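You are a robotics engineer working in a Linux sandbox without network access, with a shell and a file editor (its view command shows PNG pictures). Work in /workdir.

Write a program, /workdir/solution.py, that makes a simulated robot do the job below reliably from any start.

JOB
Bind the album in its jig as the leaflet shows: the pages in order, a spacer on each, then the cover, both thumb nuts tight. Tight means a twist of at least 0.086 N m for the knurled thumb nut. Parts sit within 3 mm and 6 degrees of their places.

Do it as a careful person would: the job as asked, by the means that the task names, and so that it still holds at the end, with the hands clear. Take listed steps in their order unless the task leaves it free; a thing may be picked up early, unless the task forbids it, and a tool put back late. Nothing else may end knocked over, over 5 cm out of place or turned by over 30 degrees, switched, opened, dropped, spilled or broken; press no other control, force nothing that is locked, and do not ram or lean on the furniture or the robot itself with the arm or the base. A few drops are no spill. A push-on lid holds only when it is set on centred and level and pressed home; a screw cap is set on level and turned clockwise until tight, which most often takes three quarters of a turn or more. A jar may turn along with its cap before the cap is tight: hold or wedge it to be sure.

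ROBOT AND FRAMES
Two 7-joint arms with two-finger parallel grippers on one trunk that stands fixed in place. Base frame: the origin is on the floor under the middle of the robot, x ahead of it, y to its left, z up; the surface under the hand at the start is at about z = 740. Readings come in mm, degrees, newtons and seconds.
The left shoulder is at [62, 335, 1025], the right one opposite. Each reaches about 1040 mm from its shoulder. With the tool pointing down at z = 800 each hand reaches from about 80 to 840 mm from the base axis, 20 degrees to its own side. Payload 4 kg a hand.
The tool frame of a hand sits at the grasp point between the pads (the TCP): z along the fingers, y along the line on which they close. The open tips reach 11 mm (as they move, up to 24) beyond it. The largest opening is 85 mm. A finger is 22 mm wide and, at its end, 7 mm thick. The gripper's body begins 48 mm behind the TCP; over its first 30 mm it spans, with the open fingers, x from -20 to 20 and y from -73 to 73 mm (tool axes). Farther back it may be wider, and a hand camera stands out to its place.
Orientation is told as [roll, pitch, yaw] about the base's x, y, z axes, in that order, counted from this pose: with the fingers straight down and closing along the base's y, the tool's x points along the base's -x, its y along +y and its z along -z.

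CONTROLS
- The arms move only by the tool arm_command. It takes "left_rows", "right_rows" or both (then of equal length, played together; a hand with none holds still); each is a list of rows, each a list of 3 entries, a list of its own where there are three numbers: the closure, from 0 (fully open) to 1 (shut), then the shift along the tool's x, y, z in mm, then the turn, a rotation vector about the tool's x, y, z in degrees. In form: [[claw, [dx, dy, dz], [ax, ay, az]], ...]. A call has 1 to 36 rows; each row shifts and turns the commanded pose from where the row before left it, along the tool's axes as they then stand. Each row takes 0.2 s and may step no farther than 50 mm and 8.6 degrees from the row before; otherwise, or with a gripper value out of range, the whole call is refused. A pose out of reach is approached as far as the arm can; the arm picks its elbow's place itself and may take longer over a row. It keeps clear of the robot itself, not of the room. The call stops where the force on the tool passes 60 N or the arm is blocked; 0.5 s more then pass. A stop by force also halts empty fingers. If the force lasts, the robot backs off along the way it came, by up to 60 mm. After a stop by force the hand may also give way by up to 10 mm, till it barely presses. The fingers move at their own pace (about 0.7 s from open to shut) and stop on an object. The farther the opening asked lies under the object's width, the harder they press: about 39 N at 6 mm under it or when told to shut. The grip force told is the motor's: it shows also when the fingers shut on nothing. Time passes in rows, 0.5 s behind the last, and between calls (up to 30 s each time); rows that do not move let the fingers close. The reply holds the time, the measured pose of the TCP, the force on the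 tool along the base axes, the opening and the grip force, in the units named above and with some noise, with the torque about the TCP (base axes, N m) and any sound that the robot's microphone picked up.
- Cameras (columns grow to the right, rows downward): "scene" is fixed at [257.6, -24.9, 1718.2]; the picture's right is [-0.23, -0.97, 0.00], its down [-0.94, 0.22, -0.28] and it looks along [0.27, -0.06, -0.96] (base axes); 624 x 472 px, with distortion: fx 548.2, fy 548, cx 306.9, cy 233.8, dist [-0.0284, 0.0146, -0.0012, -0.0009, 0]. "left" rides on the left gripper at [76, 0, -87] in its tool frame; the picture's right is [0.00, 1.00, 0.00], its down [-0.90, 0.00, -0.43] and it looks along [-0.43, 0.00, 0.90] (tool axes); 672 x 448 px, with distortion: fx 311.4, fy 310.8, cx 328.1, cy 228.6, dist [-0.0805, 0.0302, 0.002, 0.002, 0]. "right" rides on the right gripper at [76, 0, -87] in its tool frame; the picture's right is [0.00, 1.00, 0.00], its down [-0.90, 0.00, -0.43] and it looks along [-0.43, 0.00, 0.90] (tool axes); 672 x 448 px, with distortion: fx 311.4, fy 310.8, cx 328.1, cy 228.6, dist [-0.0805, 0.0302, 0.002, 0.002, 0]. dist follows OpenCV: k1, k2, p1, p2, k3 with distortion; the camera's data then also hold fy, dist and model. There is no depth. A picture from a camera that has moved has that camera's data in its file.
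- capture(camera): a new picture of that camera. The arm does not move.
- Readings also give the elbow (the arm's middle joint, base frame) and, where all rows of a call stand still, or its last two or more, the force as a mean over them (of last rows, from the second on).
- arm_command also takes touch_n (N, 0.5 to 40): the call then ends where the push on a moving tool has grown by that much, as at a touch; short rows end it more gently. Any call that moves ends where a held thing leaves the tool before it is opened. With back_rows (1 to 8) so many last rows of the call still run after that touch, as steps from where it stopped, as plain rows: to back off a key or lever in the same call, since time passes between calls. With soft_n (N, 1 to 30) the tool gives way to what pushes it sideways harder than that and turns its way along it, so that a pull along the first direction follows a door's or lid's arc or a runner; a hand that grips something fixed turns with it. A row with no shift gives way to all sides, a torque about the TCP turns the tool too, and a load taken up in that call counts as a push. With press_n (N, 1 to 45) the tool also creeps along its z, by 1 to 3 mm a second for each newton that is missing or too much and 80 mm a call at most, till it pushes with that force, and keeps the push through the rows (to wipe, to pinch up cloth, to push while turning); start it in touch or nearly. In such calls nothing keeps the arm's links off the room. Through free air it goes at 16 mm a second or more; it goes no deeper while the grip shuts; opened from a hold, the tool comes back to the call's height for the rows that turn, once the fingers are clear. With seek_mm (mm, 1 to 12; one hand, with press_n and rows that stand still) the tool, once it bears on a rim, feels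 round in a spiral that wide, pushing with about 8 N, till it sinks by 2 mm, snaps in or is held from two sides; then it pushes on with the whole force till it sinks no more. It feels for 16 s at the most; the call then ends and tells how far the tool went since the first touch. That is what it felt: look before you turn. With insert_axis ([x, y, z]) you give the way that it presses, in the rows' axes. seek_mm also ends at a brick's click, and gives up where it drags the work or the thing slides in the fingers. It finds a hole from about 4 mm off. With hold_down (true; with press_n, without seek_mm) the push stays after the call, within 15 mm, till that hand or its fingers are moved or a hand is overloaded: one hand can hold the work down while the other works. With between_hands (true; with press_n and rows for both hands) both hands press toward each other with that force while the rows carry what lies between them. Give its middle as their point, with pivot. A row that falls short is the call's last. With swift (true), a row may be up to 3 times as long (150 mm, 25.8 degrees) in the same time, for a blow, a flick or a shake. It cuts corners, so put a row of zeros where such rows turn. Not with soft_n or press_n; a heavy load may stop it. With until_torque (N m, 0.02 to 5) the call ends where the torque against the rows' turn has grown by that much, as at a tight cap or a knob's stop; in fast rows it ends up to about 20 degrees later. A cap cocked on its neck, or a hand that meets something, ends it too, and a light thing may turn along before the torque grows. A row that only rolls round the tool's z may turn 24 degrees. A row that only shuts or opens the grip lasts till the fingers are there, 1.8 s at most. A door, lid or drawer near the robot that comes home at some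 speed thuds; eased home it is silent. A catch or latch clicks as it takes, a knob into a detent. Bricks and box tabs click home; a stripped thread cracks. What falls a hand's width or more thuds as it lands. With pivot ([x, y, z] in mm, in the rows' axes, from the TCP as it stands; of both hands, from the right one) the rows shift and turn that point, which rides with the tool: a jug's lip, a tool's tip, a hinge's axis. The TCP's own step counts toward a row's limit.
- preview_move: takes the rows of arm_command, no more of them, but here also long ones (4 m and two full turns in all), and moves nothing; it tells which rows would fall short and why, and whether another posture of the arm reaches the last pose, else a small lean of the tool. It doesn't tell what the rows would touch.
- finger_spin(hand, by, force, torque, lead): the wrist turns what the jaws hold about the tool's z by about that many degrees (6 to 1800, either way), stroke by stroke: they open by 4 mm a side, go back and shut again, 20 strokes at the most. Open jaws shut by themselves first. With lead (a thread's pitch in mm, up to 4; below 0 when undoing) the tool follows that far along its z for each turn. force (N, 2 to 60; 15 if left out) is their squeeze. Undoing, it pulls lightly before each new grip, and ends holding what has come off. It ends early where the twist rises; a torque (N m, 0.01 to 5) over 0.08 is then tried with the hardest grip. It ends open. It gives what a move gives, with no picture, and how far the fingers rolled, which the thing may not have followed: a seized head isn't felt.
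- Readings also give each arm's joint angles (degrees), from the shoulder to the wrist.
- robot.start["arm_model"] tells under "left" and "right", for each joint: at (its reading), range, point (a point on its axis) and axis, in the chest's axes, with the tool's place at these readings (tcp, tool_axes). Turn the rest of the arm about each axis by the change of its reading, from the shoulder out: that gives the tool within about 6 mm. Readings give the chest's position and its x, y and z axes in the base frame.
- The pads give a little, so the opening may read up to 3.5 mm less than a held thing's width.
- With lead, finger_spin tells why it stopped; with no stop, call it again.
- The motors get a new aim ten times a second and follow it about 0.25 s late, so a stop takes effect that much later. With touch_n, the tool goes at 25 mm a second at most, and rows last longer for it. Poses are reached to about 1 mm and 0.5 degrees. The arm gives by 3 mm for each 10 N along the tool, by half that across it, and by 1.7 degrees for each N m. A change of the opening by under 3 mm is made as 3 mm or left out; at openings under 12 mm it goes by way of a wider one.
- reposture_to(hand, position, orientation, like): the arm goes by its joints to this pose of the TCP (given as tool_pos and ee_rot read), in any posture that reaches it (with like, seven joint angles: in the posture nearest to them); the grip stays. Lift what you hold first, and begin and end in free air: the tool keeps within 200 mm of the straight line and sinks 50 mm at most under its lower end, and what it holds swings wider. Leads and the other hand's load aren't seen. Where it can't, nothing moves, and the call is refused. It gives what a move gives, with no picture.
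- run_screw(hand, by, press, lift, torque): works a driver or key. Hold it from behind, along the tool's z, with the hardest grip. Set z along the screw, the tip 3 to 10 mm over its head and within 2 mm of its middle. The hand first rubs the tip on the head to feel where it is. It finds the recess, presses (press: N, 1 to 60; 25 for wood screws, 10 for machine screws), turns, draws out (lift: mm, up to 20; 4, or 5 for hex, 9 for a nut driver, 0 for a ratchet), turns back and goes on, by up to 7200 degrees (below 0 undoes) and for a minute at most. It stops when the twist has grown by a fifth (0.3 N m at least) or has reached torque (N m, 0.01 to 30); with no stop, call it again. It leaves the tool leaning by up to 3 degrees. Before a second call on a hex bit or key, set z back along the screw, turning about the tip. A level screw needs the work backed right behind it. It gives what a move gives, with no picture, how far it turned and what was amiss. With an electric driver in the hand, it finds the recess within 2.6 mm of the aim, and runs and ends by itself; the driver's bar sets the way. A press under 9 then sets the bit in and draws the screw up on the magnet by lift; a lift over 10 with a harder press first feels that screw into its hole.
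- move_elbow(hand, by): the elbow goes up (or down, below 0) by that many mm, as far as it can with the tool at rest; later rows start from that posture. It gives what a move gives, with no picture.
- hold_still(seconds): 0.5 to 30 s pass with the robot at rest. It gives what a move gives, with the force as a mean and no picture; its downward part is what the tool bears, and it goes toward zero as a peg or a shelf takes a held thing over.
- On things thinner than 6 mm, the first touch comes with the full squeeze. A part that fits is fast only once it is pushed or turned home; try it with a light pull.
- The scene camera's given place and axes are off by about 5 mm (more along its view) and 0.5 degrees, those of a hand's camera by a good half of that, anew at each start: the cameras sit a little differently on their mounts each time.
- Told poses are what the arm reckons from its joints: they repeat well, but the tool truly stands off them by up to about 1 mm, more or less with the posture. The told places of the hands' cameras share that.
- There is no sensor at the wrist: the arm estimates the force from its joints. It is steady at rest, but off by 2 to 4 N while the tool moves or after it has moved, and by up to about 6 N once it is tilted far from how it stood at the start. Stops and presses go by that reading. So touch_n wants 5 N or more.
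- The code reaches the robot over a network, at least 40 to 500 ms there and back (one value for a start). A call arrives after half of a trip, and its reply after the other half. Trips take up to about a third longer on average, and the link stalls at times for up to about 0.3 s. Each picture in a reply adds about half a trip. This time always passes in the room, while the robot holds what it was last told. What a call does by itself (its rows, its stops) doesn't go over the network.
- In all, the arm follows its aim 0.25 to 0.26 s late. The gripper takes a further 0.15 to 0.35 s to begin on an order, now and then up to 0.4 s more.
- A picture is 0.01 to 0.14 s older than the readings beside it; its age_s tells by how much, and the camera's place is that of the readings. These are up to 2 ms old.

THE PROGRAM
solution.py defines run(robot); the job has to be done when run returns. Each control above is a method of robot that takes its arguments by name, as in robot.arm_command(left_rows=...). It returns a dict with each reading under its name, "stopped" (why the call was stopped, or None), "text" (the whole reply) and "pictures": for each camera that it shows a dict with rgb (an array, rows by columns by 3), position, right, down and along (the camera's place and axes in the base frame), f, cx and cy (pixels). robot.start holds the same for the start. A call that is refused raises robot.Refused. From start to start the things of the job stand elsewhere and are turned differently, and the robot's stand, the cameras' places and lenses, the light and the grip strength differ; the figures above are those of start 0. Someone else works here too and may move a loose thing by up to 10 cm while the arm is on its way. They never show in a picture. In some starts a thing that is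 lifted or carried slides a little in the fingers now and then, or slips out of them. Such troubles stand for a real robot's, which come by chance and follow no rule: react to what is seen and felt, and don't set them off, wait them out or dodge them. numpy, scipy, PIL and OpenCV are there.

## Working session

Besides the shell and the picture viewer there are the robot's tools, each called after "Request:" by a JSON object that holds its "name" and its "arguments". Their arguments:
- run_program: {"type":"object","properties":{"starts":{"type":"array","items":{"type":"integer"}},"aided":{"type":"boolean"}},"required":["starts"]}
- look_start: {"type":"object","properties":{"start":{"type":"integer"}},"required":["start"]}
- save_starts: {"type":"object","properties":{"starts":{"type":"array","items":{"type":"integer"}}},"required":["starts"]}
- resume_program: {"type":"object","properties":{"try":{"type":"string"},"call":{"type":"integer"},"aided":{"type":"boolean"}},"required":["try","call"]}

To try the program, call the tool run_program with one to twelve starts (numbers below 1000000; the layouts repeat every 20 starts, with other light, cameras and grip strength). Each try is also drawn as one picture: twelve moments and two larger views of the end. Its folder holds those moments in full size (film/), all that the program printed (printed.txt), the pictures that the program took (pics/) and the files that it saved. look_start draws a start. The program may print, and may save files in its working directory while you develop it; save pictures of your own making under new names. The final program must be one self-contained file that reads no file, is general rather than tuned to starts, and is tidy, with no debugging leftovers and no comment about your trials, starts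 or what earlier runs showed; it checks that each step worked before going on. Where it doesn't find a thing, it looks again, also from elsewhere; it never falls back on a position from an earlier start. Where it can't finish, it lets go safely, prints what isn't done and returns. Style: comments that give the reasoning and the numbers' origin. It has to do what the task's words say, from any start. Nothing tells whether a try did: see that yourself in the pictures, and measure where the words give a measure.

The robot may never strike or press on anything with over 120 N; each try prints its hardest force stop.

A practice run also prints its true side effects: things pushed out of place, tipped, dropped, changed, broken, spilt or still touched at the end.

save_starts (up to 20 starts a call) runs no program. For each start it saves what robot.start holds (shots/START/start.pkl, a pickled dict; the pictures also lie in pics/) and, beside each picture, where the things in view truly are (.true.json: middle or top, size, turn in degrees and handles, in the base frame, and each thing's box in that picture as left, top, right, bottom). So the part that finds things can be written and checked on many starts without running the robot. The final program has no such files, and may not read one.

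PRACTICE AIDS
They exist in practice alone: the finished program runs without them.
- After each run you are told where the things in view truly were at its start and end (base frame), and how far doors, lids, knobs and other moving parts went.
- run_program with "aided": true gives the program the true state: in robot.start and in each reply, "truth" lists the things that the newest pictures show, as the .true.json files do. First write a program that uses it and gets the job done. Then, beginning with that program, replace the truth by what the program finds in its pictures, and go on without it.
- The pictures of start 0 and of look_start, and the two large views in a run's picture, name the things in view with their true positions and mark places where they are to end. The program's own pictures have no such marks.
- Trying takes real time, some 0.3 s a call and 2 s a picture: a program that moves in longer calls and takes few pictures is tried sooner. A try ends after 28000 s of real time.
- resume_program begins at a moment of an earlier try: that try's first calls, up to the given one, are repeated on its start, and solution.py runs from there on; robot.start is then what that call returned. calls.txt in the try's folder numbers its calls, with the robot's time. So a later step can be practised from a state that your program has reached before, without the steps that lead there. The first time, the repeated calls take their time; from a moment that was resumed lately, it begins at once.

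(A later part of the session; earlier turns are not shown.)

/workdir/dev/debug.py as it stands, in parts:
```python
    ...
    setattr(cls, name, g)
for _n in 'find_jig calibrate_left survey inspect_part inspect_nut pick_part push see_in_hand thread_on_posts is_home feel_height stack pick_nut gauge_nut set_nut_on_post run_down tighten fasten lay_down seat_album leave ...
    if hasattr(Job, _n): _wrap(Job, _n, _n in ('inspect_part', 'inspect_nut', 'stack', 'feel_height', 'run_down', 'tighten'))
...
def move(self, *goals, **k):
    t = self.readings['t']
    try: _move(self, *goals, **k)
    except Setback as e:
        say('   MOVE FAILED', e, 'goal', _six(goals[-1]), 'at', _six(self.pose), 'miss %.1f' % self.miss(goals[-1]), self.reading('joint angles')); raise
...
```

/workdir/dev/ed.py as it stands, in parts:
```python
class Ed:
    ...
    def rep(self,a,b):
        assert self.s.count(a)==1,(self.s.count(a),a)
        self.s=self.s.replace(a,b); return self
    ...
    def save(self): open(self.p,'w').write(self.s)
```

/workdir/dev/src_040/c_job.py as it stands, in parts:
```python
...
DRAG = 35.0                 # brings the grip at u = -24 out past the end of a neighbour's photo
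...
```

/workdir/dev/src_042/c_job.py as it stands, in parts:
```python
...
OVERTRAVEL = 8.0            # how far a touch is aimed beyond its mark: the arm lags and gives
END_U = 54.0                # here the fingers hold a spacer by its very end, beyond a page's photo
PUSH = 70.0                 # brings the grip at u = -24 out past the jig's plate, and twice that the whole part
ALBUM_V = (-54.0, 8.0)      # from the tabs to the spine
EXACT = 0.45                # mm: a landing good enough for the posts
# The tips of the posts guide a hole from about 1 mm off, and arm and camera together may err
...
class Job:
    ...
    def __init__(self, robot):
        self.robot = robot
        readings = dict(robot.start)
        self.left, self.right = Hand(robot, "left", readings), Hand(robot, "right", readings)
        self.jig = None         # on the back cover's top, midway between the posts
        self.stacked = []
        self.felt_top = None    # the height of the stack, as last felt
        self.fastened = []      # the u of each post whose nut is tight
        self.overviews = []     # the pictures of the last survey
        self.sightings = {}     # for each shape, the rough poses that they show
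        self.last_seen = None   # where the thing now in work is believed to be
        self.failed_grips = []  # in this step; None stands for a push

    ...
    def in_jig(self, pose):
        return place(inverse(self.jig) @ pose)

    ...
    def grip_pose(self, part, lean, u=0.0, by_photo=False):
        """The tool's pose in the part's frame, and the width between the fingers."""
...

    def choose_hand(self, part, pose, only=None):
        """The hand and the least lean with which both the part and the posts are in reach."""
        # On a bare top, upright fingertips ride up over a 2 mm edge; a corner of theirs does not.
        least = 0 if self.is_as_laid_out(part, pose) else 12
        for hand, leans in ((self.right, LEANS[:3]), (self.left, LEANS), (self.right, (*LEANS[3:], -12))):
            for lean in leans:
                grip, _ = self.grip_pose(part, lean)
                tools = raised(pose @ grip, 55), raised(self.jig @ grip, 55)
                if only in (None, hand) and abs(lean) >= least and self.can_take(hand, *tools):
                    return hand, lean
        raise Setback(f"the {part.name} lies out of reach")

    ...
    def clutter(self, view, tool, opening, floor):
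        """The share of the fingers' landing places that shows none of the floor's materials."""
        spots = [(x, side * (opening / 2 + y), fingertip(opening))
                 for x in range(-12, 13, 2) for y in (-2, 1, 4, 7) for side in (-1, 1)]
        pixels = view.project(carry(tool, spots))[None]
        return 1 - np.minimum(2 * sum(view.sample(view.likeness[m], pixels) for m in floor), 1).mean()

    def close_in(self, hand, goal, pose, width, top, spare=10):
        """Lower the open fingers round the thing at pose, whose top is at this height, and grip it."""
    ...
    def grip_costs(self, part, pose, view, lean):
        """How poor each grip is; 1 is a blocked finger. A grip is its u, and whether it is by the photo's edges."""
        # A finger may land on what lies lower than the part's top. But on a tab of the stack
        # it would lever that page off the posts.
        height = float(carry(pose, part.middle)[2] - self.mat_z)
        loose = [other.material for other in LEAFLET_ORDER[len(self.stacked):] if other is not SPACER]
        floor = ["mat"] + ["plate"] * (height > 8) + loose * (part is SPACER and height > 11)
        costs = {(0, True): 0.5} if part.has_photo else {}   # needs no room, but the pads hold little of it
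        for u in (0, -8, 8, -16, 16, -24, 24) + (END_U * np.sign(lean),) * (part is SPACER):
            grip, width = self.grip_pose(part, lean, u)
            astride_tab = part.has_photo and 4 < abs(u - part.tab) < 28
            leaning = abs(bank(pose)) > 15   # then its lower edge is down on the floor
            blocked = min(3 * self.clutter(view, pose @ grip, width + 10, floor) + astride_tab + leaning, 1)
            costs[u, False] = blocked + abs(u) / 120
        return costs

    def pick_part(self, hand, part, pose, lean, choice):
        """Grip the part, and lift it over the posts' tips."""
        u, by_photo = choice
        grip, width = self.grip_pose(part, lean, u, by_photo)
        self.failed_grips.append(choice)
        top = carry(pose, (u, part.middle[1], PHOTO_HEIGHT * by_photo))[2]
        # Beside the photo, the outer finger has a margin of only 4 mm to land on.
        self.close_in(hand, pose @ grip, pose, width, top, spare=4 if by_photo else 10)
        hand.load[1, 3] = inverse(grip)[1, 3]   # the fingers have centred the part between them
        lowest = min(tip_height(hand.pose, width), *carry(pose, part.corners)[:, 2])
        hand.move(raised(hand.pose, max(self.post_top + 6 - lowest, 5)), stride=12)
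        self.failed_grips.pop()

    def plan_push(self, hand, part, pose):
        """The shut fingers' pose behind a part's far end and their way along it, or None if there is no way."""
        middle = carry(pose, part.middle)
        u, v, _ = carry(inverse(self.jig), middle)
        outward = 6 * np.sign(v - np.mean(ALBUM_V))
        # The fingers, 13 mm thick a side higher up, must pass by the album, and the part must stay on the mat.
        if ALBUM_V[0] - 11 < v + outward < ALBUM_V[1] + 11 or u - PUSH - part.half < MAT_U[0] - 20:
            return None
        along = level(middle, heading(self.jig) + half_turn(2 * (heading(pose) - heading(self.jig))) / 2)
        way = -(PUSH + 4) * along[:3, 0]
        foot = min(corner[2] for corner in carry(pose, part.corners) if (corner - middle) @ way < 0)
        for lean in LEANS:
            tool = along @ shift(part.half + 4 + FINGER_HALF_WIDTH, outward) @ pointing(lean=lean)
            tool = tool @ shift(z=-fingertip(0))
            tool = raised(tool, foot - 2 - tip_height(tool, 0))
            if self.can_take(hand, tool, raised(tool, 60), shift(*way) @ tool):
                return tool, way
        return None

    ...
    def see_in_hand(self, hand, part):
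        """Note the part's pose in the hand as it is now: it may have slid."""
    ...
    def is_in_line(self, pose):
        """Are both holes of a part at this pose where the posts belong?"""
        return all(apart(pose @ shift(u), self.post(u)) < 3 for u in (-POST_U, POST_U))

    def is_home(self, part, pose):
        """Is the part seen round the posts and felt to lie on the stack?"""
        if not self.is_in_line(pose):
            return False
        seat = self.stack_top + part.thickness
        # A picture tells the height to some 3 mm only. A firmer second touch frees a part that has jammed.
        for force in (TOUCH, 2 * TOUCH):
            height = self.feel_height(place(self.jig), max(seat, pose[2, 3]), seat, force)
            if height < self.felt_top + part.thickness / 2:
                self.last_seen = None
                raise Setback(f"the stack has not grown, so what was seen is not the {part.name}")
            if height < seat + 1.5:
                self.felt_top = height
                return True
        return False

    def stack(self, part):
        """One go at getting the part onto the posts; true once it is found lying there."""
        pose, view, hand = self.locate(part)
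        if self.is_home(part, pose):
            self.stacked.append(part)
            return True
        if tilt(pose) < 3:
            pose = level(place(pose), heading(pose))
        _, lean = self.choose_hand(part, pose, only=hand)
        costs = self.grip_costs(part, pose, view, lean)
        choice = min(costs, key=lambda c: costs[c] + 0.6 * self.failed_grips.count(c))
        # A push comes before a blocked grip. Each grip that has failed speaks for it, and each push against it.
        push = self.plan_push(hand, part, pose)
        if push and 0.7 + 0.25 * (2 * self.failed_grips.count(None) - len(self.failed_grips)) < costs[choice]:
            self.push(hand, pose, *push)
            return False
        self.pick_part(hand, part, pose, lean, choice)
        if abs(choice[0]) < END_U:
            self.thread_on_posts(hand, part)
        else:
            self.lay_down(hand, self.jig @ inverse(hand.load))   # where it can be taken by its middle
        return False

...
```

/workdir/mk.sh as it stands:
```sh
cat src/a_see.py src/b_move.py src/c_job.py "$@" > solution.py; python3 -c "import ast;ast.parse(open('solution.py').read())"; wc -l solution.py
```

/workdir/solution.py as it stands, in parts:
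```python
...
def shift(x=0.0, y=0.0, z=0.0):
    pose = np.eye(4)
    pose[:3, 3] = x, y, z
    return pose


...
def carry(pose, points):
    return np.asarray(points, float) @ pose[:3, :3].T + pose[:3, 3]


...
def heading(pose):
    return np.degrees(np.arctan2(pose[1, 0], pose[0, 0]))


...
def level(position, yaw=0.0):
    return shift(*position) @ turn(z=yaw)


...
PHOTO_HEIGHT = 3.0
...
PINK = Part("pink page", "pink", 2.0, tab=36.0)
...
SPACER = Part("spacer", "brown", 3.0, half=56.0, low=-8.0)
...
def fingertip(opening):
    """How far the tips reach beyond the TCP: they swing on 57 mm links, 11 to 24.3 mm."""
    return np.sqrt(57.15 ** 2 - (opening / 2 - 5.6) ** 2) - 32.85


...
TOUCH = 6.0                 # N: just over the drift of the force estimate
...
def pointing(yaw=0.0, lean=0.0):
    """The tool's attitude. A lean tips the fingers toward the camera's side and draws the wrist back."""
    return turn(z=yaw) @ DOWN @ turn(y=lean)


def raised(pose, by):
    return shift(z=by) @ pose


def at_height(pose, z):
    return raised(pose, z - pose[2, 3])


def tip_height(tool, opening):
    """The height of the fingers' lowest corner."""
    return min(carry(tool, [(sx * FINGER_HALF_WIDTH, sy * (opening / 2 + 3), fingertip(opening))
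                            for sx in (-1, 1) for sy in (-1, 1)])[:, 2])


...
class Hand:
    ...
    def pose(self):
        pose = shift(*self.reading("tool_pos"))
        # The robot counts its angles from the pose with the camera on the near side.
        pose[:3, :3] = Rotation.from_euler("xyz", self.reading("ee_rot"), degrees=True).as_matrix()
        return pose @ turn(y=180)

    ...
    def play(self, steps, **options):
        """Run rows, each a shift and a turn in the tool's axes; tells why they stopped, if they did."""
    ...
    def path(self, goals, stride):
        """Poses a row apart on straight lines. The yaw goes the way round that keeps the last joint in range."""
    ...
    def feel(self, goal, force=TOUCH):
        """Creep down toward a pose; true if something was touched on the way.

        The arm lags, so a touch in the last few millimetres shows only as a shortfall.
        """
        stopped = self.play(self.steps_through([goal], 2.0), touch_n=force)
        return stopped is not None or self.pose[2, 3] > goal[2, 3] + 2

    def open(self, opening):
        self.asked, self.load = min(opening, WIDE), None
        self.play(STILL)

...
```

View /workdir/runs/043_start1/film.png

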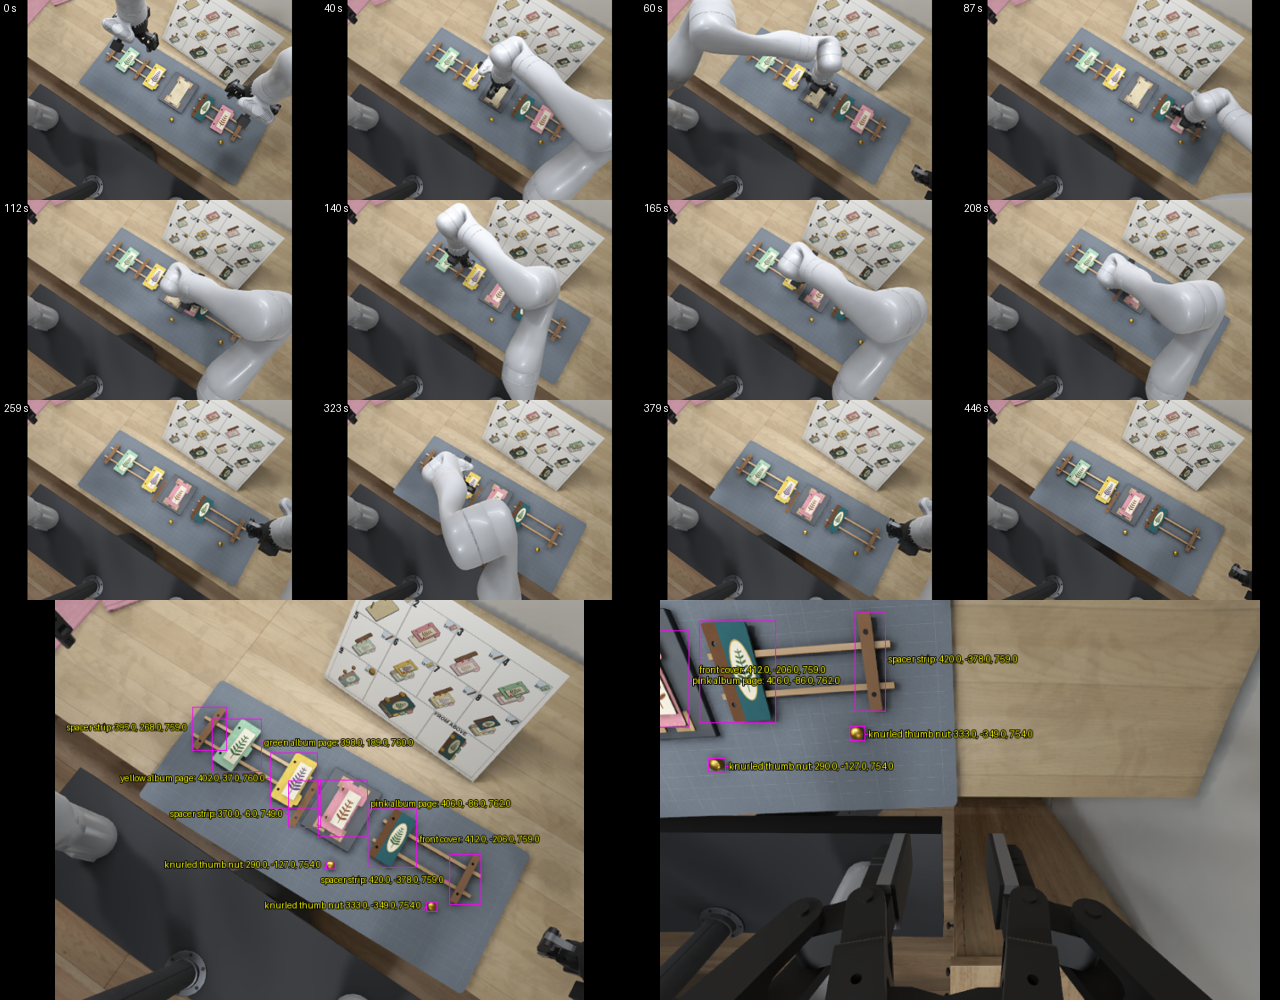

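```bash
cd /workdir && cat dev/lk.py; for s in 1 3 5 6; do echo == $s; grep -n -e "FORCED" -e "look " runs/043_start$s/trace.txt | awk '/FORCED/{print; c=0; next} {c++; if (c<=3) print}' | cut -c1-100 | tail -n 8; done
```

```text
"""montage of logged looks: run dir, out, indices"""
import pickle,sys,cv2,numpy as np
sys.path.insert(0,'dev'); from mont import mont
ims=[]
for spec in sys.argv[2:]:
    run,idx=spec.split(':'); L=pickle.load(open(f'runs/{run}/log.pkl','rb'))
    for i in idx.split(','):
        im=np.ascontiguousarray(L[int(i)]['pic']['rgb'][:,112:560,::-1]); cv2.putText(im,f'{run[4:]}:{i}',(4,18),0,.6,(0,0,255),2); ims.append(im)
mont(ims,sys.argv[1],min(4,len(ims)),1.0 if len(ims)<=3 else 0.85)
== 1
28:   FORCED DROP pink page s 0.74 moving [ 469.35 -117.44  795.12   -0.4     0.04    1.38]
30:   look 10 right [-7, 47, -52, 101, 44, 55, -63]
33:   look 11 right [-8, 38, -47, 116, 58, 39, -76]
41:   look 12 right [11, 43, -40, 107, 57, 60, -79]
66:   FORCED DROP spacer s 0.82 moving [469.95 -28.11 796.14   0.28  -0.08  -0.2 ]
68:   look 17 right [8, 51, -50, 90, 43, 60, -71]
70:   look 18 right [-1, 48, -52, 98, 44, 56, -67]
73:   look 19 right [17, 46, -44, 98, 54, 51, -86]
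== 3
28:   FORCED DROP pink page s 0.66 moving [ 519.15 -184.85  796.25   -0.25    0.14    2.24]
30:   look 10 right [-9, 44, -40, 96, 34, 52, -42]
33:   look 11 right [-14, 43, -40, 98, 34, 52, -42]
41:   look 12 right [-13, 44, -38, 99, 35, 49, -41]
66:   FORCED DROP spacer s 0.59 moving [520.15 -37.5  797.42   0.04  -0.11   0.38]
68:   look 17 right [14, 50, -35, 82, 31, 59, -55]
70:   look 18 right [4, 47, -37, 89, 32, 55, -51]
73:   look 19 right [15, 42, -31, 97, 41, 43, -64]
== 5
109:   FORCED DROP green page s 0.72 moving [670.82 -84.01 795.88  -0.05   0.16  -2.  ]
111:   look 25 right [13, 59, -18, 52, 16, 71, -30]
114:   look 26 right [19, 52, -14, 67, 22, 52, -41]
122:   look 27 right [19, 53, -13, 68, 21, 50, -41]
147:   FORCED DROP spacer s 1.00 still [ 668.65 -162.52  796.65    0.02   -0.03    0.03]
149:   look 32 right [8, 56, -18, 59, 16, 67, -24]
163:   look 33 left [24, 41, 6, 97, 18, 16, -36]
170:   look 34 left [24, 43, 8, 98, 17, 14, -36]
== 6
147:   FORCED DROP green page s 0.42 still [670.49  97.57 796.28   0.22   0.02  -2.19]
149:   look 35 right [32, 64, -16, 42, 24, 67, -48]
156:   look 36 right [38, 62, -9, 51, 30, 59, -56]
159:   look 37 right [19, 49, -12, 81, 32, 36, -50]
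185:   FORCED DROP spacer s 0.51 moving [ 669.71 -215.1   797.42    0.18   -0.75    0.11]
187:   look 42 right [1, 56, -22, 61, 19, 66, -22]
190:   look 43 right [-2, 54, -21, 63, 19, 65, -20]
198:   look 44 right [-1, 47, -18, 81, 22, 44, -26]
```

```bash
cd /workdir && python3 dev/lk.py pics/f43.png 043_start1:19,21 043_start3:19,21 043_start5:32,35 043_start6:43,46; for s in 5 6; do echo == $s; grep -v -e "fit " -e "look " -e is_home -e "stack RAISED" runs/043_start$s/trace.txt | tac | awk '{print} /FORCED DROP/{exit}' | tac | head -24 | cut -c1-200; done
```

```text
== 5
   FORCED DROP spacer s 1.00 still [ 668.65 -162.52  796.65    0.02   -0.03    0.03]
278 inspect_part (spacer [ 668.47 -162.44  757.65   -0.06    0.13   -0.01] True) -> None
286 inspect_part (spacer [671.03 167.73 759.69   0.     0.     0.  ] True) -> ([670.16 169.73 761.51  -2.62  -1.05  -0.05])
   costs [0.0, 0.1, 0.5, 0.8, 1.1, 1.2, 1.2, 0.5]
   GRIP tips [ 3.9 -0.7 -1.2] F [1.7, -0.8, 1.1] w 25.5 -> 16.0 of 16.0 F [1.7, -0.8, 1.1]
295 pick_part  -> None ['load', '[ -2.89   0.    21.33 174.65   0.04  43.54]']
295 see_in_hand  -> None ['load', '[ -3.48   0.26  22.25 174.55   0.44  43.95]']
298 see_in_hand  -> None ['load', '[ -2.77   0.25  21.63 174.51   0.27  43.48]']
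   stop left stopped in row 9 (left hand): the force on the tool changed by as much as was asked; the c [662.2, -161.8, 799.8] [2.2, 1.6, 0.8] [-0.35, 0.27, -0.1] 16.0
309 thread_on_posts  -> None
309 stack (spacer) -> False
318 inspect_part (spacer [ 670.11 -161.25  769.65    0.02   -0.03    0.03] True) -> None
326 survey  -> None
330 inspect_part (spacer [ 674.21 -161.27  759.54    0.      0.      0.  ] True) -> ([ 667.76 -161.45  766.99   -2.48    3.65   -0.06])
   stop right stopped in row 5 (right hand): the force on the tool changed by as much as was asked; the  [669.4, -161.3, 796.2] [-0.1, 1.2, 0.2] [0.02, 0.31, -0.07] 0.0
337 feel_height ([ 670.11 -161.25  759.65] 769.65 769.65 6.00) -> 772.17
   stop right stopped in row 8 (right hand): the force on the tool changed by as much as was asked; the  [670.9, -160.8, 796.3] [1.1, 1.0, 1.6] [-0.21, 0.58, -0.04] 0.0
344 feel_height ([ 670.11 -161.25  759.65] 769.65 769.65 12.00) -> 772.23
   costs [1.0, 1.1, 1.1, 1.1, 1.1, 1.2, 1.2, 1.4]
   stop right stopped in row 5 (right hand): the force on the tool changed by as much as was asked; the  [666.2, -160.8, 796.8] [-0.1, 0.1, 2.3] [0.07, 0.28, 0.05] 26.0
348 pick_part RAISED a finger came down on something
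352 inspect_part (spacer [ 667.76 -161.45  766.99   -2.48    3.65   -0.06] True) -> None
356 inspect_part (spacer [ 674.03 -180.27  759.69    0.      0.      0.  ] True) -> ([ 671.06 -174.98  773.44  -40.26   -0.11   -0.06])
   costs [1.0, 1.1, 1.1, 1.1, 1.1, 1.2, 1.2, 1.4]
== 6
   FORCED DROP spacer s 0.51 moving [ 669.71 -215.1   797.42    0.18   -0.75    0.11]
354 inspect_part (spacer [ 670.39 -214.54  757.75    0.18   -0.75    0.11] True) -> ([ 670.42 -244.24  762.22   -1.56   -1.29   -0.71])
356 inspect_part (spacer [ 670.42 -244.24  762.22   -1.56   -1.29   -0.71] True) -> ([ 670.74 -244.34  763.34    0.82   -1.95   -0.96])
   costs [0.5, 1.1, 0.7, 1.1, 1.1, 1.2, 1.2]
   GRIP tips [ 0.7  0.2 -3.4] F [-3.5, -1.9, 5.7] w 26.1 -> 8.6 of 16.0 F [0.0, 0.0, 5.3]
365 pick_part RAISED the fingers do not hold it
374 inspect_part (spacer [ 671.61 -242.94  757.75   -0.     -0.2    -0.78] True) -> ([ 670.87 -241.12  761.05   -0.     -0.28   -1.33])
   costs [1.0, 1.1, 1.1, 1.1, 1.1, 1.2, 1.2, 0.5]
385 push  -> None
385 stack (spacer) -> False
390 inspect_part (spacer [ 619.98 -240.28  762.31    0.      0.     -1.33] True) -> ([ 599.58 -245.99  757.68   -0.12   -7.4    -1.55])
395 inspect_part (spacer [ 599.58 -245.99  757.68   -0.12   -7.4    -1.55] True) -> ([ 599.5  -246.07  757.96   -0.07   -7.24   -1.51])
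   costs [1.0, 0.8, 1.1, 0.4, 1.1, 0.2, 1.2, 1.4]
   GRIP tips [-21.7  -0.2  -4.5] F [0.1, -1.6, 0.2] w 25.7 -> 16.0 of 16.0 F [-0.5, 1.2, 0.3]
404 pick_part  -> None ['load', '[  22.16    0.     24.33 -178.92   -0.01  -18.58]']
404 see_in_hand  -> None ['load', '[  21.66    0.01   24.82 -178.98   -0.42  -17.98]']
407 see_in_hand  -> None ['load', '[  21.74    0.02   24.32 -178.64   -0.43  -20.78]']
   stop right stopped in row 4 (right hand): the force on the tool changed by as much as was asked; the  [643.6, -60.4, 809.1] [-0.9, -1.4, -1.5] [0.08, -0.2, 0.06] 16.0
415 see_in_hand  -> None ['load', '[ 21.52  -0.01  25.26 178.85   0.37  19.1 ]']
   stop right stopped in row 5 (right hand): the force on the tool changed by as much as was asked; the  [644.3, -60.8, 808.6] [1.3, -0.8, -0.6] [0.02, 0.09, 0.01] 16.0
425 see_in_hand  -> None ['load', '[  21.54   -0.01   25.14 -178.97   -0.42  -19.  ]']
   stop right stopped in row 7 (right hand): the force on the tool changed by as much as was asked; the  [645.2, -60.3, 808.4] [-0.9, -1.0, -1.0] [-0.05, -0.12, -0.02] 16.0
431 see_in_hand  -> None ['load', '[ 21.61  -0.01  24.87 178.78   0.34  18.72]']
   stop right stopped in row 6 (right hand): the force on the tool changed by as much as was asked; the  [643.4, -60.5, 808.4] [-0.1, -0.4, -2.2] [0.02, -0.03, -0.04] 16.0
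```

View /workdir/pics/f43.png

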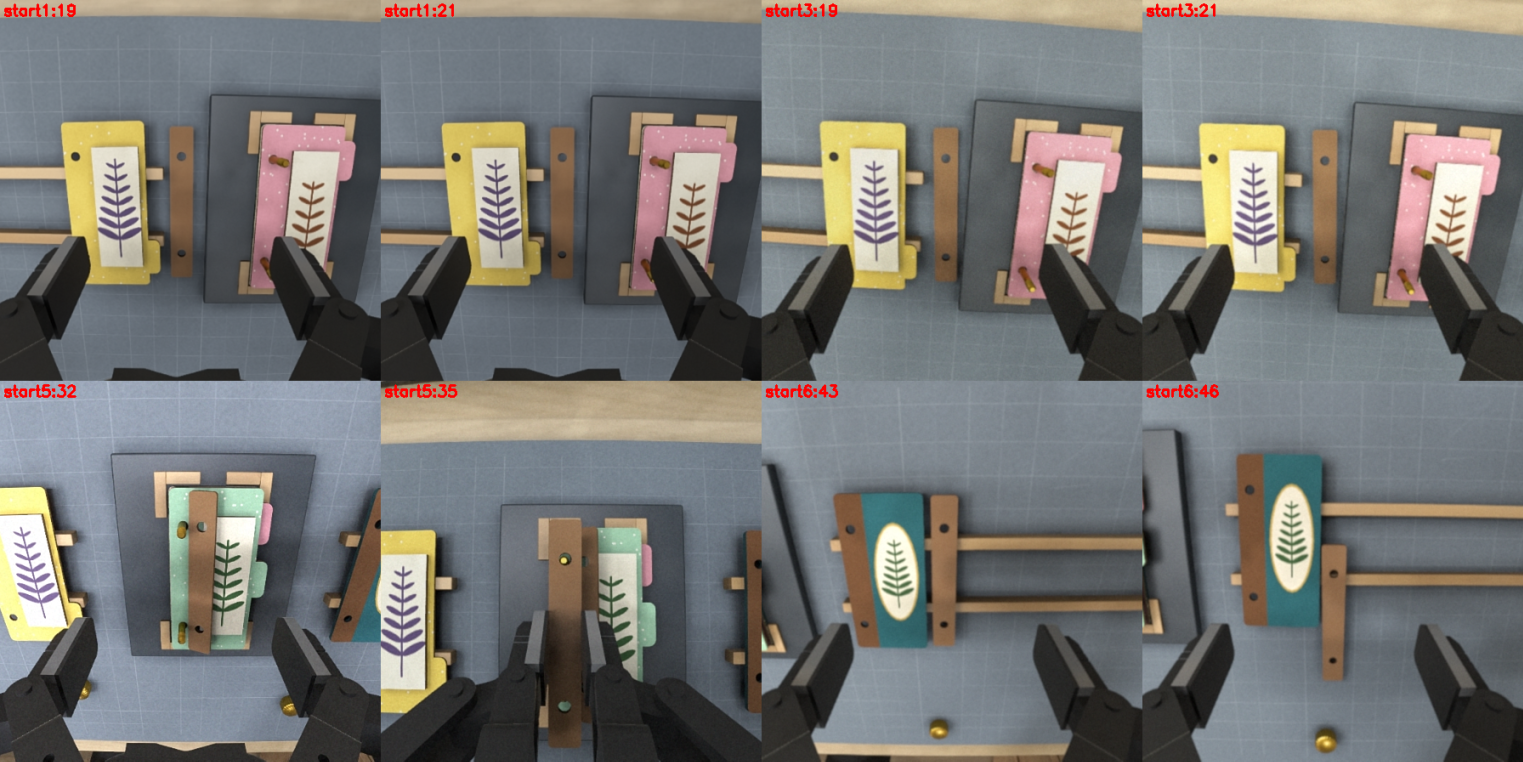

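```bash
cd /workdir && grep -n "def drag" -A22 dev/src_040/c_job.py; grep -n "drag" dev/src_040/c_job.py; sed -n 268,281p src/c_job.py; sed -n 147,165p runs/043_start5/trace.txt | cut -c1-160
```

```text
307:    def drag_clear(self, hand, part, pose):
308-        """With the shut fingers on top of it, draw a part out from whatever hems it in, toward the bare mat."""
309-        _, lean = self.choose_hand(part, pose, only=hand)
310-        top = carry(pose, part.middle + [0, 0, PHOTO_HEIGHT * part.has_photo])
311-        goal = level(top, heading(pose)) @ pointing(lean=lean) @ shift(z=-fingertip(0))
312-        goal = raised(goal, top[2] - tip_height(goal, 0))
313-        way = self.jig[:3, 0] * (-DRAG if self.in_jig(pose)[0] > MAT_U[0] / 2 else DRAG)
314-        self.failed_grips = [None]   # all grips are worth a new try, but with a lean
315-        hand.move(at_height(goal, hand.pose[2, 3]), opening=0.0)
316-        hand.move(raised(goal, 10), stride=15)
317-        if hand.feel(raised(goal, -OVERTRAVEL - 4)):
318-            hand.play([np.r_[hand.pose[:3, :3].T @ way / 10, 0, 0, 0]] * 10, press_n=TOUCH)
319-            self.last_seen = shift(*way) @ pose
320-
321-    def see_in_hand(self, hand, part):
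322-        """Note the part's pose in the hand as it is now: it may have slid."""
323-        view = hand.look()
324-        guess = view.tool @ hand.load
325-        slack = (20, 20, 20, 1, 15, 15) if part.symmetric else ANYHOW
326-        pose, share = fit([view], part, guess, slack)
327-        for step in ((8, 0, 0, 0, 0, 0), (-8, 0, 0, 0, 0, 0), (0, 0, 0, 0, 10, 0), (0, 0, 0, 0, -10, 0)):
328-            if share < 0.8:
329-                again = fit([view], part, guess @ nudge(step), slack, FROM_AFAR)
307:    def drag_clear(self, hand, part, pose):
386:            self.drag_clear(hand, part, pose)
        hand, lean = self.choose_hand(part, guess)
        over = guess @ self.grip_pose(part, lean)[0]
        self.bring(hand, at_height(over, max(over[2, 3] + 55, self.post_top + 45)))
        view = hand.look()
        sightings = self.sight(view, part, carry(guess, part.middle), 125)
        for _, rough in sorted(sightings, key=lambda s: apart(s[1], guess) / 300 - s[0])[:3]:
            pose, share = self.fit_part(view, part, rough)
            # In plain view nine tenths of the edges agree. On the posts, or half hidden, it may be two thirds.
            if share > (0.75 if picky and not self.is_in_line(pose) else 0.55):
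                if part is SPACER and not (self.is_in_line(pose) or self.is_as_laid_out(part, pose)):
                    pose = self.refit_spacer(hand, view, pose)
                return pose, view, hand
        return None

   FORCED DROP spacer s 1.00 still [ 668.65 -162.52  796.65    0.02   -0.03    0.03]
274 stack RAISED forced drop
   look 32 right [8, 56, -18, 59, 16, 67, -24]
   fit spacer [ 671.45 -174.15  774.35   -0.45   -0.99    0.32] 0.67
   fit spacer [ 665.22 -174.23  771.07   -2.42   -4.73    0.25] 0.64
   fit spacer [ 671.49 -174.15  774.42   -0.48   -0.96    0.32] 0.67
   fit spacer [ 671.33 -174.14  774.14   -3.53   -1.1     0.25] 0.70
   fit spacer [ 671.56 -174.16  774.56   -0.46   -1.02    0.33] 0.67
   fit spacer [ 671.51 -174.15  774.45   -0.61   -1.03    0.31] 0.66
   fit spacer [ 671.25 -174.14  773.77   -4.02   -0.82    0.24] 0.72
   fit spacer [ 671.51 -174.15  774.48   -0.58   -1.03    0.32] 0.67
   fit spacer [ 665.32 -174.23  771.27   -2.2    -4.78    0.25] 0.64
   fit spacer [ 665.67 -174.26  770.37   -3.03   -6.87    0.28] 0.66
   fit spacer [ 671.5  -174.15  774.39   -0.46   -0.99    0.31] 0.67
   fit spacer [ 671.3  -174.14  774.12   -3.49   -1.07    0.26] 0.68
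278 inspect_part (spacer [ 668.47 -162.44  757.65   -0.06    0.13   -0.01] True) -> None
   look 33 left [24, 41, 6, 97, 18, 16, -36]
   fit spacer [670.16 169.73 761.51  -2.62  -1.05  -0.05] 0.99
286 inspect_part (spacer [671.03 167.73 759.69   0.     0.     0.  ] True) -> ([670.16 169.73 761.51  -2.62  -1.05  -0.05])
```

```bash
cd /workdir && sed -n 330,564p src/a_see.py
```

```text
        return self.told @ nudge(self.mount if mount is None else mount)

    def project(self, points, mount=None):
        """The pixels of points in the base frame, by OpenCV's lens model."""
        q = carry(inverse(self.camera(mount)), points)
        depth = np.maximum(q[..., 2], 1.0)
        x, y = q[..., 0] / depth, q[..., 1] / depth
        k1, k2, p1, p2, k3 = self.distortion
        r2 = np.minimum(x * x + y * y, 3.0)   # the lens model holds inside the picture only
        gain = 1 + r2 * (k1 + r2 * (k2 + r2 * k3))
        return np.stack([x * gain + 2 * p1 * x * y + p2 * (r2 + 2 * x * x),
                         y * gain + p1 * (r2 + 2 * y * y) + 2 * p2 * x * y], -1) * self.focal + self.centre

    @staticmethod
    def sample(image, pixels):
        pixels = np.clip(pixels, -9, 9999).astype(np.float32)
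        return cv2.remap(image, pixels[..., 0], pixels[..., 1], cv2.INTER_LINEAR)

    def past_fingers(self, opening):
        """1 where the picture shows the room, 0 where it shows the gripper."""
        free = np.ones(self.rgb.shape[:2], np.float32)
        inner, tip = opening / 2, fingertip(opening)
        # Two boxes a side, from the gripper's given sizes with a little to spare.
        pad = [(x, inner + y, z) for x in (-11.5, 11.5) for y, z in
               ((0, tip), (8.5, tip), (0, tip - 38), (15, tip - 38))]
        links = [(x, y, z) for x in (-20, 20) for y, z in
                 ((inner + 2, tip - 40), (inner + 28, tip - 40), (5, -62), (75, -62))]
        for side in (-1, 1):
            for solid in (pad, links):
                corners = self.project(carry(self.tool, np.array(solid) * [1, side, 1]))
                cv2.fillConvexPoly(free, cv2.convexHull(corners.astype(np.int32)), 0)
        return cv2.erode(free, np.ones((5, 5), np.uint8), borderValue=0)

    def mat_colour(self):
        """The mat is the commonest hue among the bluer pixels of middling brightness."""
        colours = self.colours[::3, ::3][self.free[::3, ::3] > 0]
        colours = colours[colours[:, 2] > np.percentile(colours[:, 2], 90) - 0.7]
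        warmth = colours[:, 0] - colours[:, 1]
        cold, warm = np.percentile(warmth, [10, 90])
        if warm - cold > 0.25:   # wood is in view, which is warmer than the mat by 0.5
            colours = colours[warmth < warm - 0.2]
        bins = np.arange(-0.5, 0.5, 0.02)
        counts = cv2.GaussianBlur(np.histogram2d(colours[:, 0], colours[:, 1], [bins, bins])[0], (0, 0), 1)
        hue = bins[list(np.unravel_index(counts.argmax(), counts.shape))] + 0.01
        return np.median(colours[np.abs(colours[:, :2] - hue).max(1) < 0.04], 0)

    def material_maps(self):
        """For each material and pixel, 0 to 1: near its colour, and no nearer to another's.

        Each colour is tried in shade and in light. Where it would run into white,
        its spread in brightness is lost in the white too, or a bright mat would pass for it.
        """
        white = max(235, np.percentile(self.rgb[::3, ::3], 99))
        misfit = {}
        for material, (ratio, spread) in MATERIALS.items():
            red, blue, green = self.mat + ratio
            tries = []
            for light in (-0.25, -0.1, 0.05):
                rgb = np.exp(green + light + np.array([red, 0, blue])) - 8
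                lost = np.clip(np.log(max(rgb[1], white) / white), 0, spread[2] - 0.05)
                off = (self.colours - log_colour(np.clip(rgb, 0, white))) / np.float32(spread - np.array([0, 0, lost]))
                tries.append(np.einsum("ijk,ijk->ij", off, off))
            misfit[material] = np.min(tries, 0)
        least = np.min(list(misfit.values()), 0)
        return {material: np.exp(-m / 18 - (m - least) / 4) * self.free for material, m in misfit.items()}

    def search(self, shape, around, radius):
        """Rough poses of a shape at the height of around, as (score, pose), the best first.

        The score is the share of the shape that has its colours, less the share of
        a ring round it that has them too.
        """
        cell = 2.0 if radius < 150 or shape is NUT else 3.0
        u0, u1, v0, v1 = shape.box
        mid = np.array([(u0 + u1) / 2, (v0 + v1) / 2, 0])
        half = int((np.hypot(u1 - u0, v1 - v0) / 2 + 10) / cell)
        grid = plane(around, int(radius / cell) + half, cell)
        pixels = self.project(grid)
        maps = {m: self.sample(self.likeness[m], pixels) for m in {patch[0] for patch in shape.patches}}
        local = plane(0, half, cell)
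        best, best_yaw = np.full(grid.shape[:2], -1.0, np.float32), np.zeros(grid.shape[:2])
        yaws = [0] if shape is NUT else range(-90, 90, 6) if shape.symmetric or shape is JIG else range(-180, 180, 6)
        for yaw in yaws:
            u, v, _ = np.moveaxis(carry(turn(z=-yaw), local) + mid, -1, 0)

            def within(a0, a1, b0, b1, margin=0):
                return (u >= a0 - margin) & (u <= a1 + margin) & (v >= b0 - margin) & (v <= b1 + margin)

            ring = within(*shape.box, 9) & ~within(*shape.box, 4)
            score = 0
            for material, image in maps.items():
                inside = np.any([within(*patch[1:]) for patch in shape.patches if patch[0] == material], 0)
                template = inside / inside.sum() - (material != "plate") * ring / ring.sum()
                template = np.float32(template / len(maps))
                score = score + cv2.filter2D(image, -1, template, borderType=cv2.BORDER_CONSTANT)
            best_yaw[score > best] = yaw
            best = np.maximum(best, score)
        best[np.linalg.norm(grid - around, axis=-1) > radius] = -1
        found = []
        while best.max() > 0.25 and len(found) < 8:
            at = np.unravel_index(best.argmax(), best.shape)
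            pose = level(grid[at], best_yaw[at]) @ shift(*-mid)
            found.append((best[at], pose))
            u, v, _ = np.moveaxis(carry(inverse(pose), grid) - mid, -1, 0)
            best[(np.abs(u) < (u1 - u0) * 0.8) & (np.abs(v) < (v1 - v0) * 0.8)] = -1
        return found

    def brass_blob(self, near):
        """The brass beside a point, flattened onto that point's height, or None.

        Brass lacks more blue than wood or card do even in shade (0.8 and up, against
        0.4). Where it mirrors a lamp it is white; other gaps are closed by taking the hull.
        """
        cell, half = 0.4, 80
        grid = plane(near, half, cell)
        pixels = self.project(grid)
        _, blue, light = np.moveaxis(self.sample(self.colours, pixels) - self.mat, -1, 0)
        glint = (light > 0.4) & (self.sample(self.rgb, pixels)[..., 1] > 225)
        brass = ((blue < -0.57) | glint) & (self.sample(self.free, pixels) > 0.99)
        brass = cv2.morphologyEx(brass.astype(np.uint8), cv2.MORPH_OPEN, np.ones((3, 3), np.uint8))
        brass = cv2.morphologyEx(brass, cv2.MORPH_CLOSE, np.ones((9, 9), np.uint8))
        blobs = []
        for contour in cv2.findContours(brass.T.copy(), cv2.RETR_EXTERNAL, cv2.CHAIN_APPROX_SIMPLE)[0]:
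            m = cv2.moments(cv2.convexHull(contour))
            if m["m00"] * cell ** 2 > 80:   # a post shows less, a nut twice that and more
                spread, axes = np.linalg.eigh(np.array([[m["mu20"], m["mu11"]], [m["mu11"], m["mu02"]]]) / m["m00"])
                width, length = 4 * cell * np.sqrt(spread)   # of the ellipse with these moments
                middle = grid[0, 0] + np.array([m["m10"], m["m01"], 0]) * cell / m["m00"]
                blobs.append(Blob(middle, length, width, np.degrees(np.arctan2(axes[1, 1], axes[0, 1]))))
        return min(blobs, key=lambda blob: np.linalg.norm(blob.middle - near), default=None)

    def match(self, shape, pose, reach):
        """Look across each of the shape's edges, reach mm either way, for where its material ends.

        Gives the model points, the edge pixels found, their normals, their doubt in
        pixels, their weights, and the weight that a perfect match would have.
        """
        eye = place(inverse(pose) @ self.camera())
        points, tangents, normals, doubt, materials, weights = shape.edges(eye)
        pixels, ahead, outside = (self.project(carry(pose, p)) for p in (points, points + tangents, points + normals))
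        across = unit(ahead - pixels) @ [[0, 1], [-1, 0]]
        across *= np.sign((across * (outside - pixels)).sum(1))[:, None]
        scale = self.focal[0] / np.linalg.norm(eye)   # pixels a mm
        span = max(2.0, reach * scale)
        offsets = np.arange(-np.ceil(span) - 3, np.ceil(span) + 3.1, 0.5)
        line = pixels[:, None] + offsets[None, :, None] * across[:, None]
        like = np.zeros(line.shape[:2], np.float32)
        for material in set(materials):
            like[materials == material] = self.sample(self.likeness[material], line[materials == material])
        rgb, free = self.sample(self.rgb, line), self.sample(self.free, line)
        contrast = np.linalg.norm(rgb[:, 8:-4] - rgb[:, 4:-8], axis=-1)
        inner, outer = np.maximum(like[:, :-12], like[:, 2:-10]), like[:, 12:]
        offsets = offsets[6:-6]
        score = (np.sqrt(contrast) * inner * (1 - 0.7 * outer) * (free[:, 4:-8] * free[:, 8:-4] > 0.99)
                 * np.exp(-0.5 * (offsets / span) ** 2))
        # The colours choose the edge; the steepest spot beside it gives its place.
        near = np.abs(offsets - offsets[score.argmax(1)][:, None]) <= 1.5
        peak = (contrast * near).argmax(1)
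        weight = np.maximum(contrast - 0.6 * contrast[np.arange(len(peak)), peak][:, None], 0)
        weight *= np.abs(offsets - offsets[peak][:, None]) <= 2
        offset = (weight * offsets).sum(1) / np.maximum(weight.sum(1), 1e-6)
        seen = free[:, free.shape[1] // 2] > 0.99
        good = seen & (score.max(1) > 0.7)
        # At least half of the outline has to be in view for a full mark.
        return Match(points[good], (pixels + offset[:, None] * across)[good], across[good],
                     np.hypot(0.35, doubt[good] * scale), weights[good], max(weights[seen].sum(), weights.sum() / 2))


ANYHOW = (20, 20, 20, 15, 15, 15)       # how far a fit may leave its guess: mm and degrees
UPRIGHT = (20, 20, 20, 0.01, 0.01, 15)
FLAT = (20, 20, 0.01, 0.01, 0.01, 15)
FIXED = (0.001,) * 6
MOUNT_ERROR = np.array([3, 3, 8, 0.4, 0.4, 0.4])   # as the robot's description gives it: most along the view
FROM_AFAR = (10, 6, 4, 2, 1, 1)         # mm either way in which edges are sought, round by round, after a poor guess


def fit(views, shape, guess, slack=ANYHOW, reaches=(6, 4, 2, 1, 1), calibrate=False):
    """The pose that lays the shape's edges on the pictures', and the share of them that agree.

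    With calibrate, the camera's error on its mount is solved for as well, and kept.
    """
    mount = views[0].mount
    # All points of a picture share the error of the arm's told pose, about a dozen
    # times what their number suggests; the mount's prior is raised to match.
    prior = np.r_[slack, MOUNT_ERROR / 12] if calibrate else np.array(slack, float)
    x = np.r_[np.zeros(6), mount] if calibrate else np.zeros(6)

    def posed(x):
        return guess @ shift(*shape.middle) @ nudge(x[:6]) @ shift(*-shape.middle)

    def misses(x):
        pose, error = posed(x), x[6:] if calibrate else mount
        return np.concatenate([((view.project(carry(pose, m.points), error) - m.pixels) * m.across).sum(1) / m.doubt
                               for view, m in zip(views, matches)])

    # Gauss-Newton steps, with edges sought ever nearer and stray ones weighed down.
    for reach in reaches:
        matches = [view.match(shape, posed(x), reach) for view in views]
        if sum(len(m.points) for m in matches) < 12:
            return guess, 0.0
        for _ in range(4):
            miss = misses(x)
            slope = np.stack([(misses(x + 0.01 * e) - miss) / 0.01 for e in np.eye(len(x))], 1)
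            weight = 1 / (1 + (miss / (1.5 * reach)) ** 2) ** 2
            x = x - np.linalg.solve(slope.T @ (slope * weight[:, None]) + np.diag(prior ** -2.0),
                                    slope.T @ (weight * miss) + x / prior ** 2)
        if calibrate:
            mount[:] = x[6:]
    agreed = np.concatenate([m.weights for m in matches])[np.abs(misses(x)) < 2.5]
    return posed(x), agreed.sum() / sum(m.due for m in matches)


def fit_nut(above, aside, near):
    """The pose of a nut from a picture straight above it and one from beside that, or None."""
    for _ in range(2):
        blobs = above.brass_blob(near), aside.brass_blob(near)
        if None in blobs:
            return None
        # The two rays through the blobs' middles cross in the nut's.
        rays = [place(view.camera()) - blob.middle for view, blob in zip((above, aside), blobs)]
        slopes = [ray / ray[2] for ray in rays]
        closing = slopes[0] - slopes[1]
        near = blobs[0].middle + slopes[0] * (closing @ (blobs[1].middle - blobs[0].middle)) / (closing @ closing)
    blob = blobs[0]
    if not (14 < blob.length < 24 and blob.width > 9):
        return None
    # From above, a standing nut is round; a lying one is 18 by 12 and has its axis the short way.
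    if blob.length > 1.22 * blob.width:
        return level(near, blob.heading + 90) @ turn(y=90)
    # On its cap, it shows the dark hole in its foot.
    top = plane(near + [0, 0, NUT_HEIGHT / 2], 14, 0.5)
    radius = np.linalg.norm(top - top[14, 14], axis=-1)
    light = np.mean([view.sample(view.colours, view.project(top))[..., 2] for view in (above, aside)], 0)
    on_cap = np.median(light[radius < 2]) < np.median(light[(radius > 4) & (radius < 6.5)]) - 0.25
    return shift(*near) @ turn(x=180 * on_cap)
```

```bash
cd /workdir && python3 - <<'E'
import sys; sys.path.insert(0,'dev')
from ed import Ed
e=Ed('src/c_job.py')
s=open('src/c_job.py').read()
a=s.index("    def plan_push(self"); b=s.index("    def see_in_hand(self")
e.rep(s[a:b],'''    def drag_aside(self, hand, pose, view, lean):
        """Draw a spacer away from what it lies against, with the shut fingers on its top.

        They only rub, and so cannot shove the whole board along, which lies loose.
        """
        self.failed_grips.append(None)
        grip, width = self.grip_pose(SPACER, lean)
        way = min((-DRAG, DRAG), key=lambda v: self.clutter(view, pose @ shift(0, v) @ grip, width, ("mat", "plate")))
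        start = level(carry(pose, (0, way / 4, 0)), heading(pose)) @ pointing(lean=lean) @ shift(z=-fingertip(0))
        start = raised(start, pose[2, 3] - tip_height(start, 0))
        hand.move(at_height(start, hand.pose[2, 3]), opening=0.0)
        hand.move(raised(start, 10), stride=15)
        if hand.feel(raised(start, -OVERTRAVEL)):
            hand.play([(0, -way / 5, 0, 0, 0, 0)] * 5, press_n=TOUCH)   # the tool's y runs against the part's v

''')
e.rep('''PUSH = 70.0                 # brings the grip at u = -24 out past the jig's plate, and twice that the whole part
ALBUM_V = (-54.0, 8.0)      # from the tabs to the spine
''','''DRAG = 16.0                 # makes room for a finger, 7 mm thick, to come down with 5 mm to spare
''')
e.rep("None stands for a push","None stands for a drag")
e.rep('''        # A push comes before a blocked grip. Each grip that has failed speaks for it, and each push against it.
        push = self.plan_push(hand, part, pose)
        if push and 0.7 + 0.25 * (2 * self.failed_grips.count(None) - len(self.failed_grips)) < costs[choice]:
            self.push(hand, pose, *push)
            return False
''','''        # A drag comes before a blocked grip. Each grip that has failed speaks for it, and each drag against it.
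        dragging = 0.7 + 0.25 * (2 * self.failed_grips.count(None) - len(self.failed_grips))
        if part is SPACER and dragging < costs[choice] and not self.is_on_album(pose):
            self.drag_aside(hand, pose, view, lean)
            return False
''')
e.rep('''    def is_home(self, part, pose):''','''    def is_on_album(self, pose):
        u0, u1, v0, v1 = PINK.box
        u, v, _ = self.in_jig(pose)
        return u0 < u < u1 and v0 < v < v1

    def is_home(self, part, pose):''')
e.rep('''            # In plain view nine tenths of the edges agree. On the posts, or half hidden, it may be two thirds.
            if share > (0.75 if picky and not self.is_in_line(pose) else 0.55):''','''            # In plain view nine tenths of the edges agree. By the posts, or half hidden, it may be two thirds.
            if share > (0.75 if picky and not self.is_on_album(pose) else 0.55):''')
e.rep('''    def choose_hand(self, part, pose, only=None):''','''    def spare(self, by_photo=False):
        """How much wider than a part the fingers open. Beside a photo, or where a grip has failed, room is short."""
        return 4 if by_photo or self.failed_grips else 10

    def choose_hand(self, part, pose, only=None):''')
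e.rep("self.clutter(view, pose @ grip, width + 10, floor)","self.clutter(view, pose @ grip, width + self.spare(), floor)")
e.rep('''        self.failed_grips.append(choice)
        top = carry(pose, (u, part.middle[1], PHOTO_HEIGHT * by_photo))[2]
        # Beside the photo, the outer finger has a margin of only 4 mm to land on.
        self.close_in(hand, pose @ grip, pose, width, top, spare=4 if by_photo else 10)
''','''        top, spare = carry(pose, (u, part.middle[1], PHOTO_HEIGHT * by_photo))[2], self.spare(by_photo)
        self.failed_grips.append(choice)
        self.close_in(hand, pose @ grip, pose, width, top, spare)
''')
e.save()
E
sed -i 's/pick_part push see_in_hand/pick_part drag_aside see_in_hand/' dev/debug.py
cat dev/mkres.py dev/res.py dev/e40.py; sh mk.sh; python3 dev/lint.py solution.py
```

```text
"""mkres RUN LOOK: constants for resuming just after that logged look; prints the call number"""
import pickle,sys,numpy as np
run,i=sys.argv[1],int(sys.argv[2])
L=pickle.load(open(f'runs/{run}/log.pkl','rb')); l=L[i]; J=l['jig']
m={h:[x['mount'] for x in L[:i+1] if x['hand']==h][-1] for h in('left','right')}
ml=[x['mount'] for x in L if x['hand']=='left'][-1]
mr=[x['mount'] for x in L if x['hand']=='right'][-1]
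import re
T=open(f'runs/{run}/trace.txt').read().split('\n'); k=next(n for n,x in enumerate(T) if x.startswith(f'   look {i} '))
c=[x for x in T if 'calib ' in x][-1]; ml=[float(v) for v in re.findall(r'\[([^]]*)\]',c)[1].split()]
g=next(x for x in T[k:] if 'inspect_part' in x); seen=[float(v) for v in re.findall(r'\[([^]]*)\]',g)[0].split()]
open('dev/k.py','w').write(f"\nJIGPOSE, MOUNT, MOUNTL, N, SEEN = {[*map(float,J[:3,3].round(2)),round(float(np.degrees(np.arctan2(J[1,0],J[0,0]))),2)]}, {mr.round(3).tolist()}, {ml}, {l['n']}, {seen}\n")
caps=[x for x in open(f'runs/{run}/calls.txt') if 'capture' in x]
print(open('dev/k.py').read(),caps[i])


def resumed(robot, jig, mount, stacked=7, fastened=()):
    R = dict(robot.start); R.update(robot.capture(camera='right')); R['pictures'].update(robot.capture(camera='left')['pictures'])
    class Rb:
        start = R
        def __getattr__(s, n): return getattr(robot, n)
    job = Job(Rb())
    job.jig = level(jig[:3], jig[3]); job.stacked = list(LEAFLET_ORDER[:stacked]); job.fastened = list(fastened)
    job.right.mount[:] = mount
    for h in (job.left, job.right): h.astray = False; h.asked = h.reading('width')
    return job
def _run(robot):
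    job = resumed(robot, JIGPOSE, MOUNT, N); job.left.mount[:] = MOUNTL; job.felt_top = job.stack_top
    job.survey(LEAFLET_ORDER[N], 0)
    job.last_seen = level(SEEN[:3], SEEN[5]); job.failed_grips = []
    for _ in range(GOES):
        try:
            job.withdraw()
            if job.stack(LEAFLET_ORDER[N]): break
        except Setback as e: print(e)
    job.leave()
GOES = 4
1437 solution.py
['run', '__init__', '__init__', '__init__', '__init__', '__init__']
```

```bash
cd /workdir && sh mk.sh dev/debug.py dev/drop.py
```

```text
1550 solution.py
```

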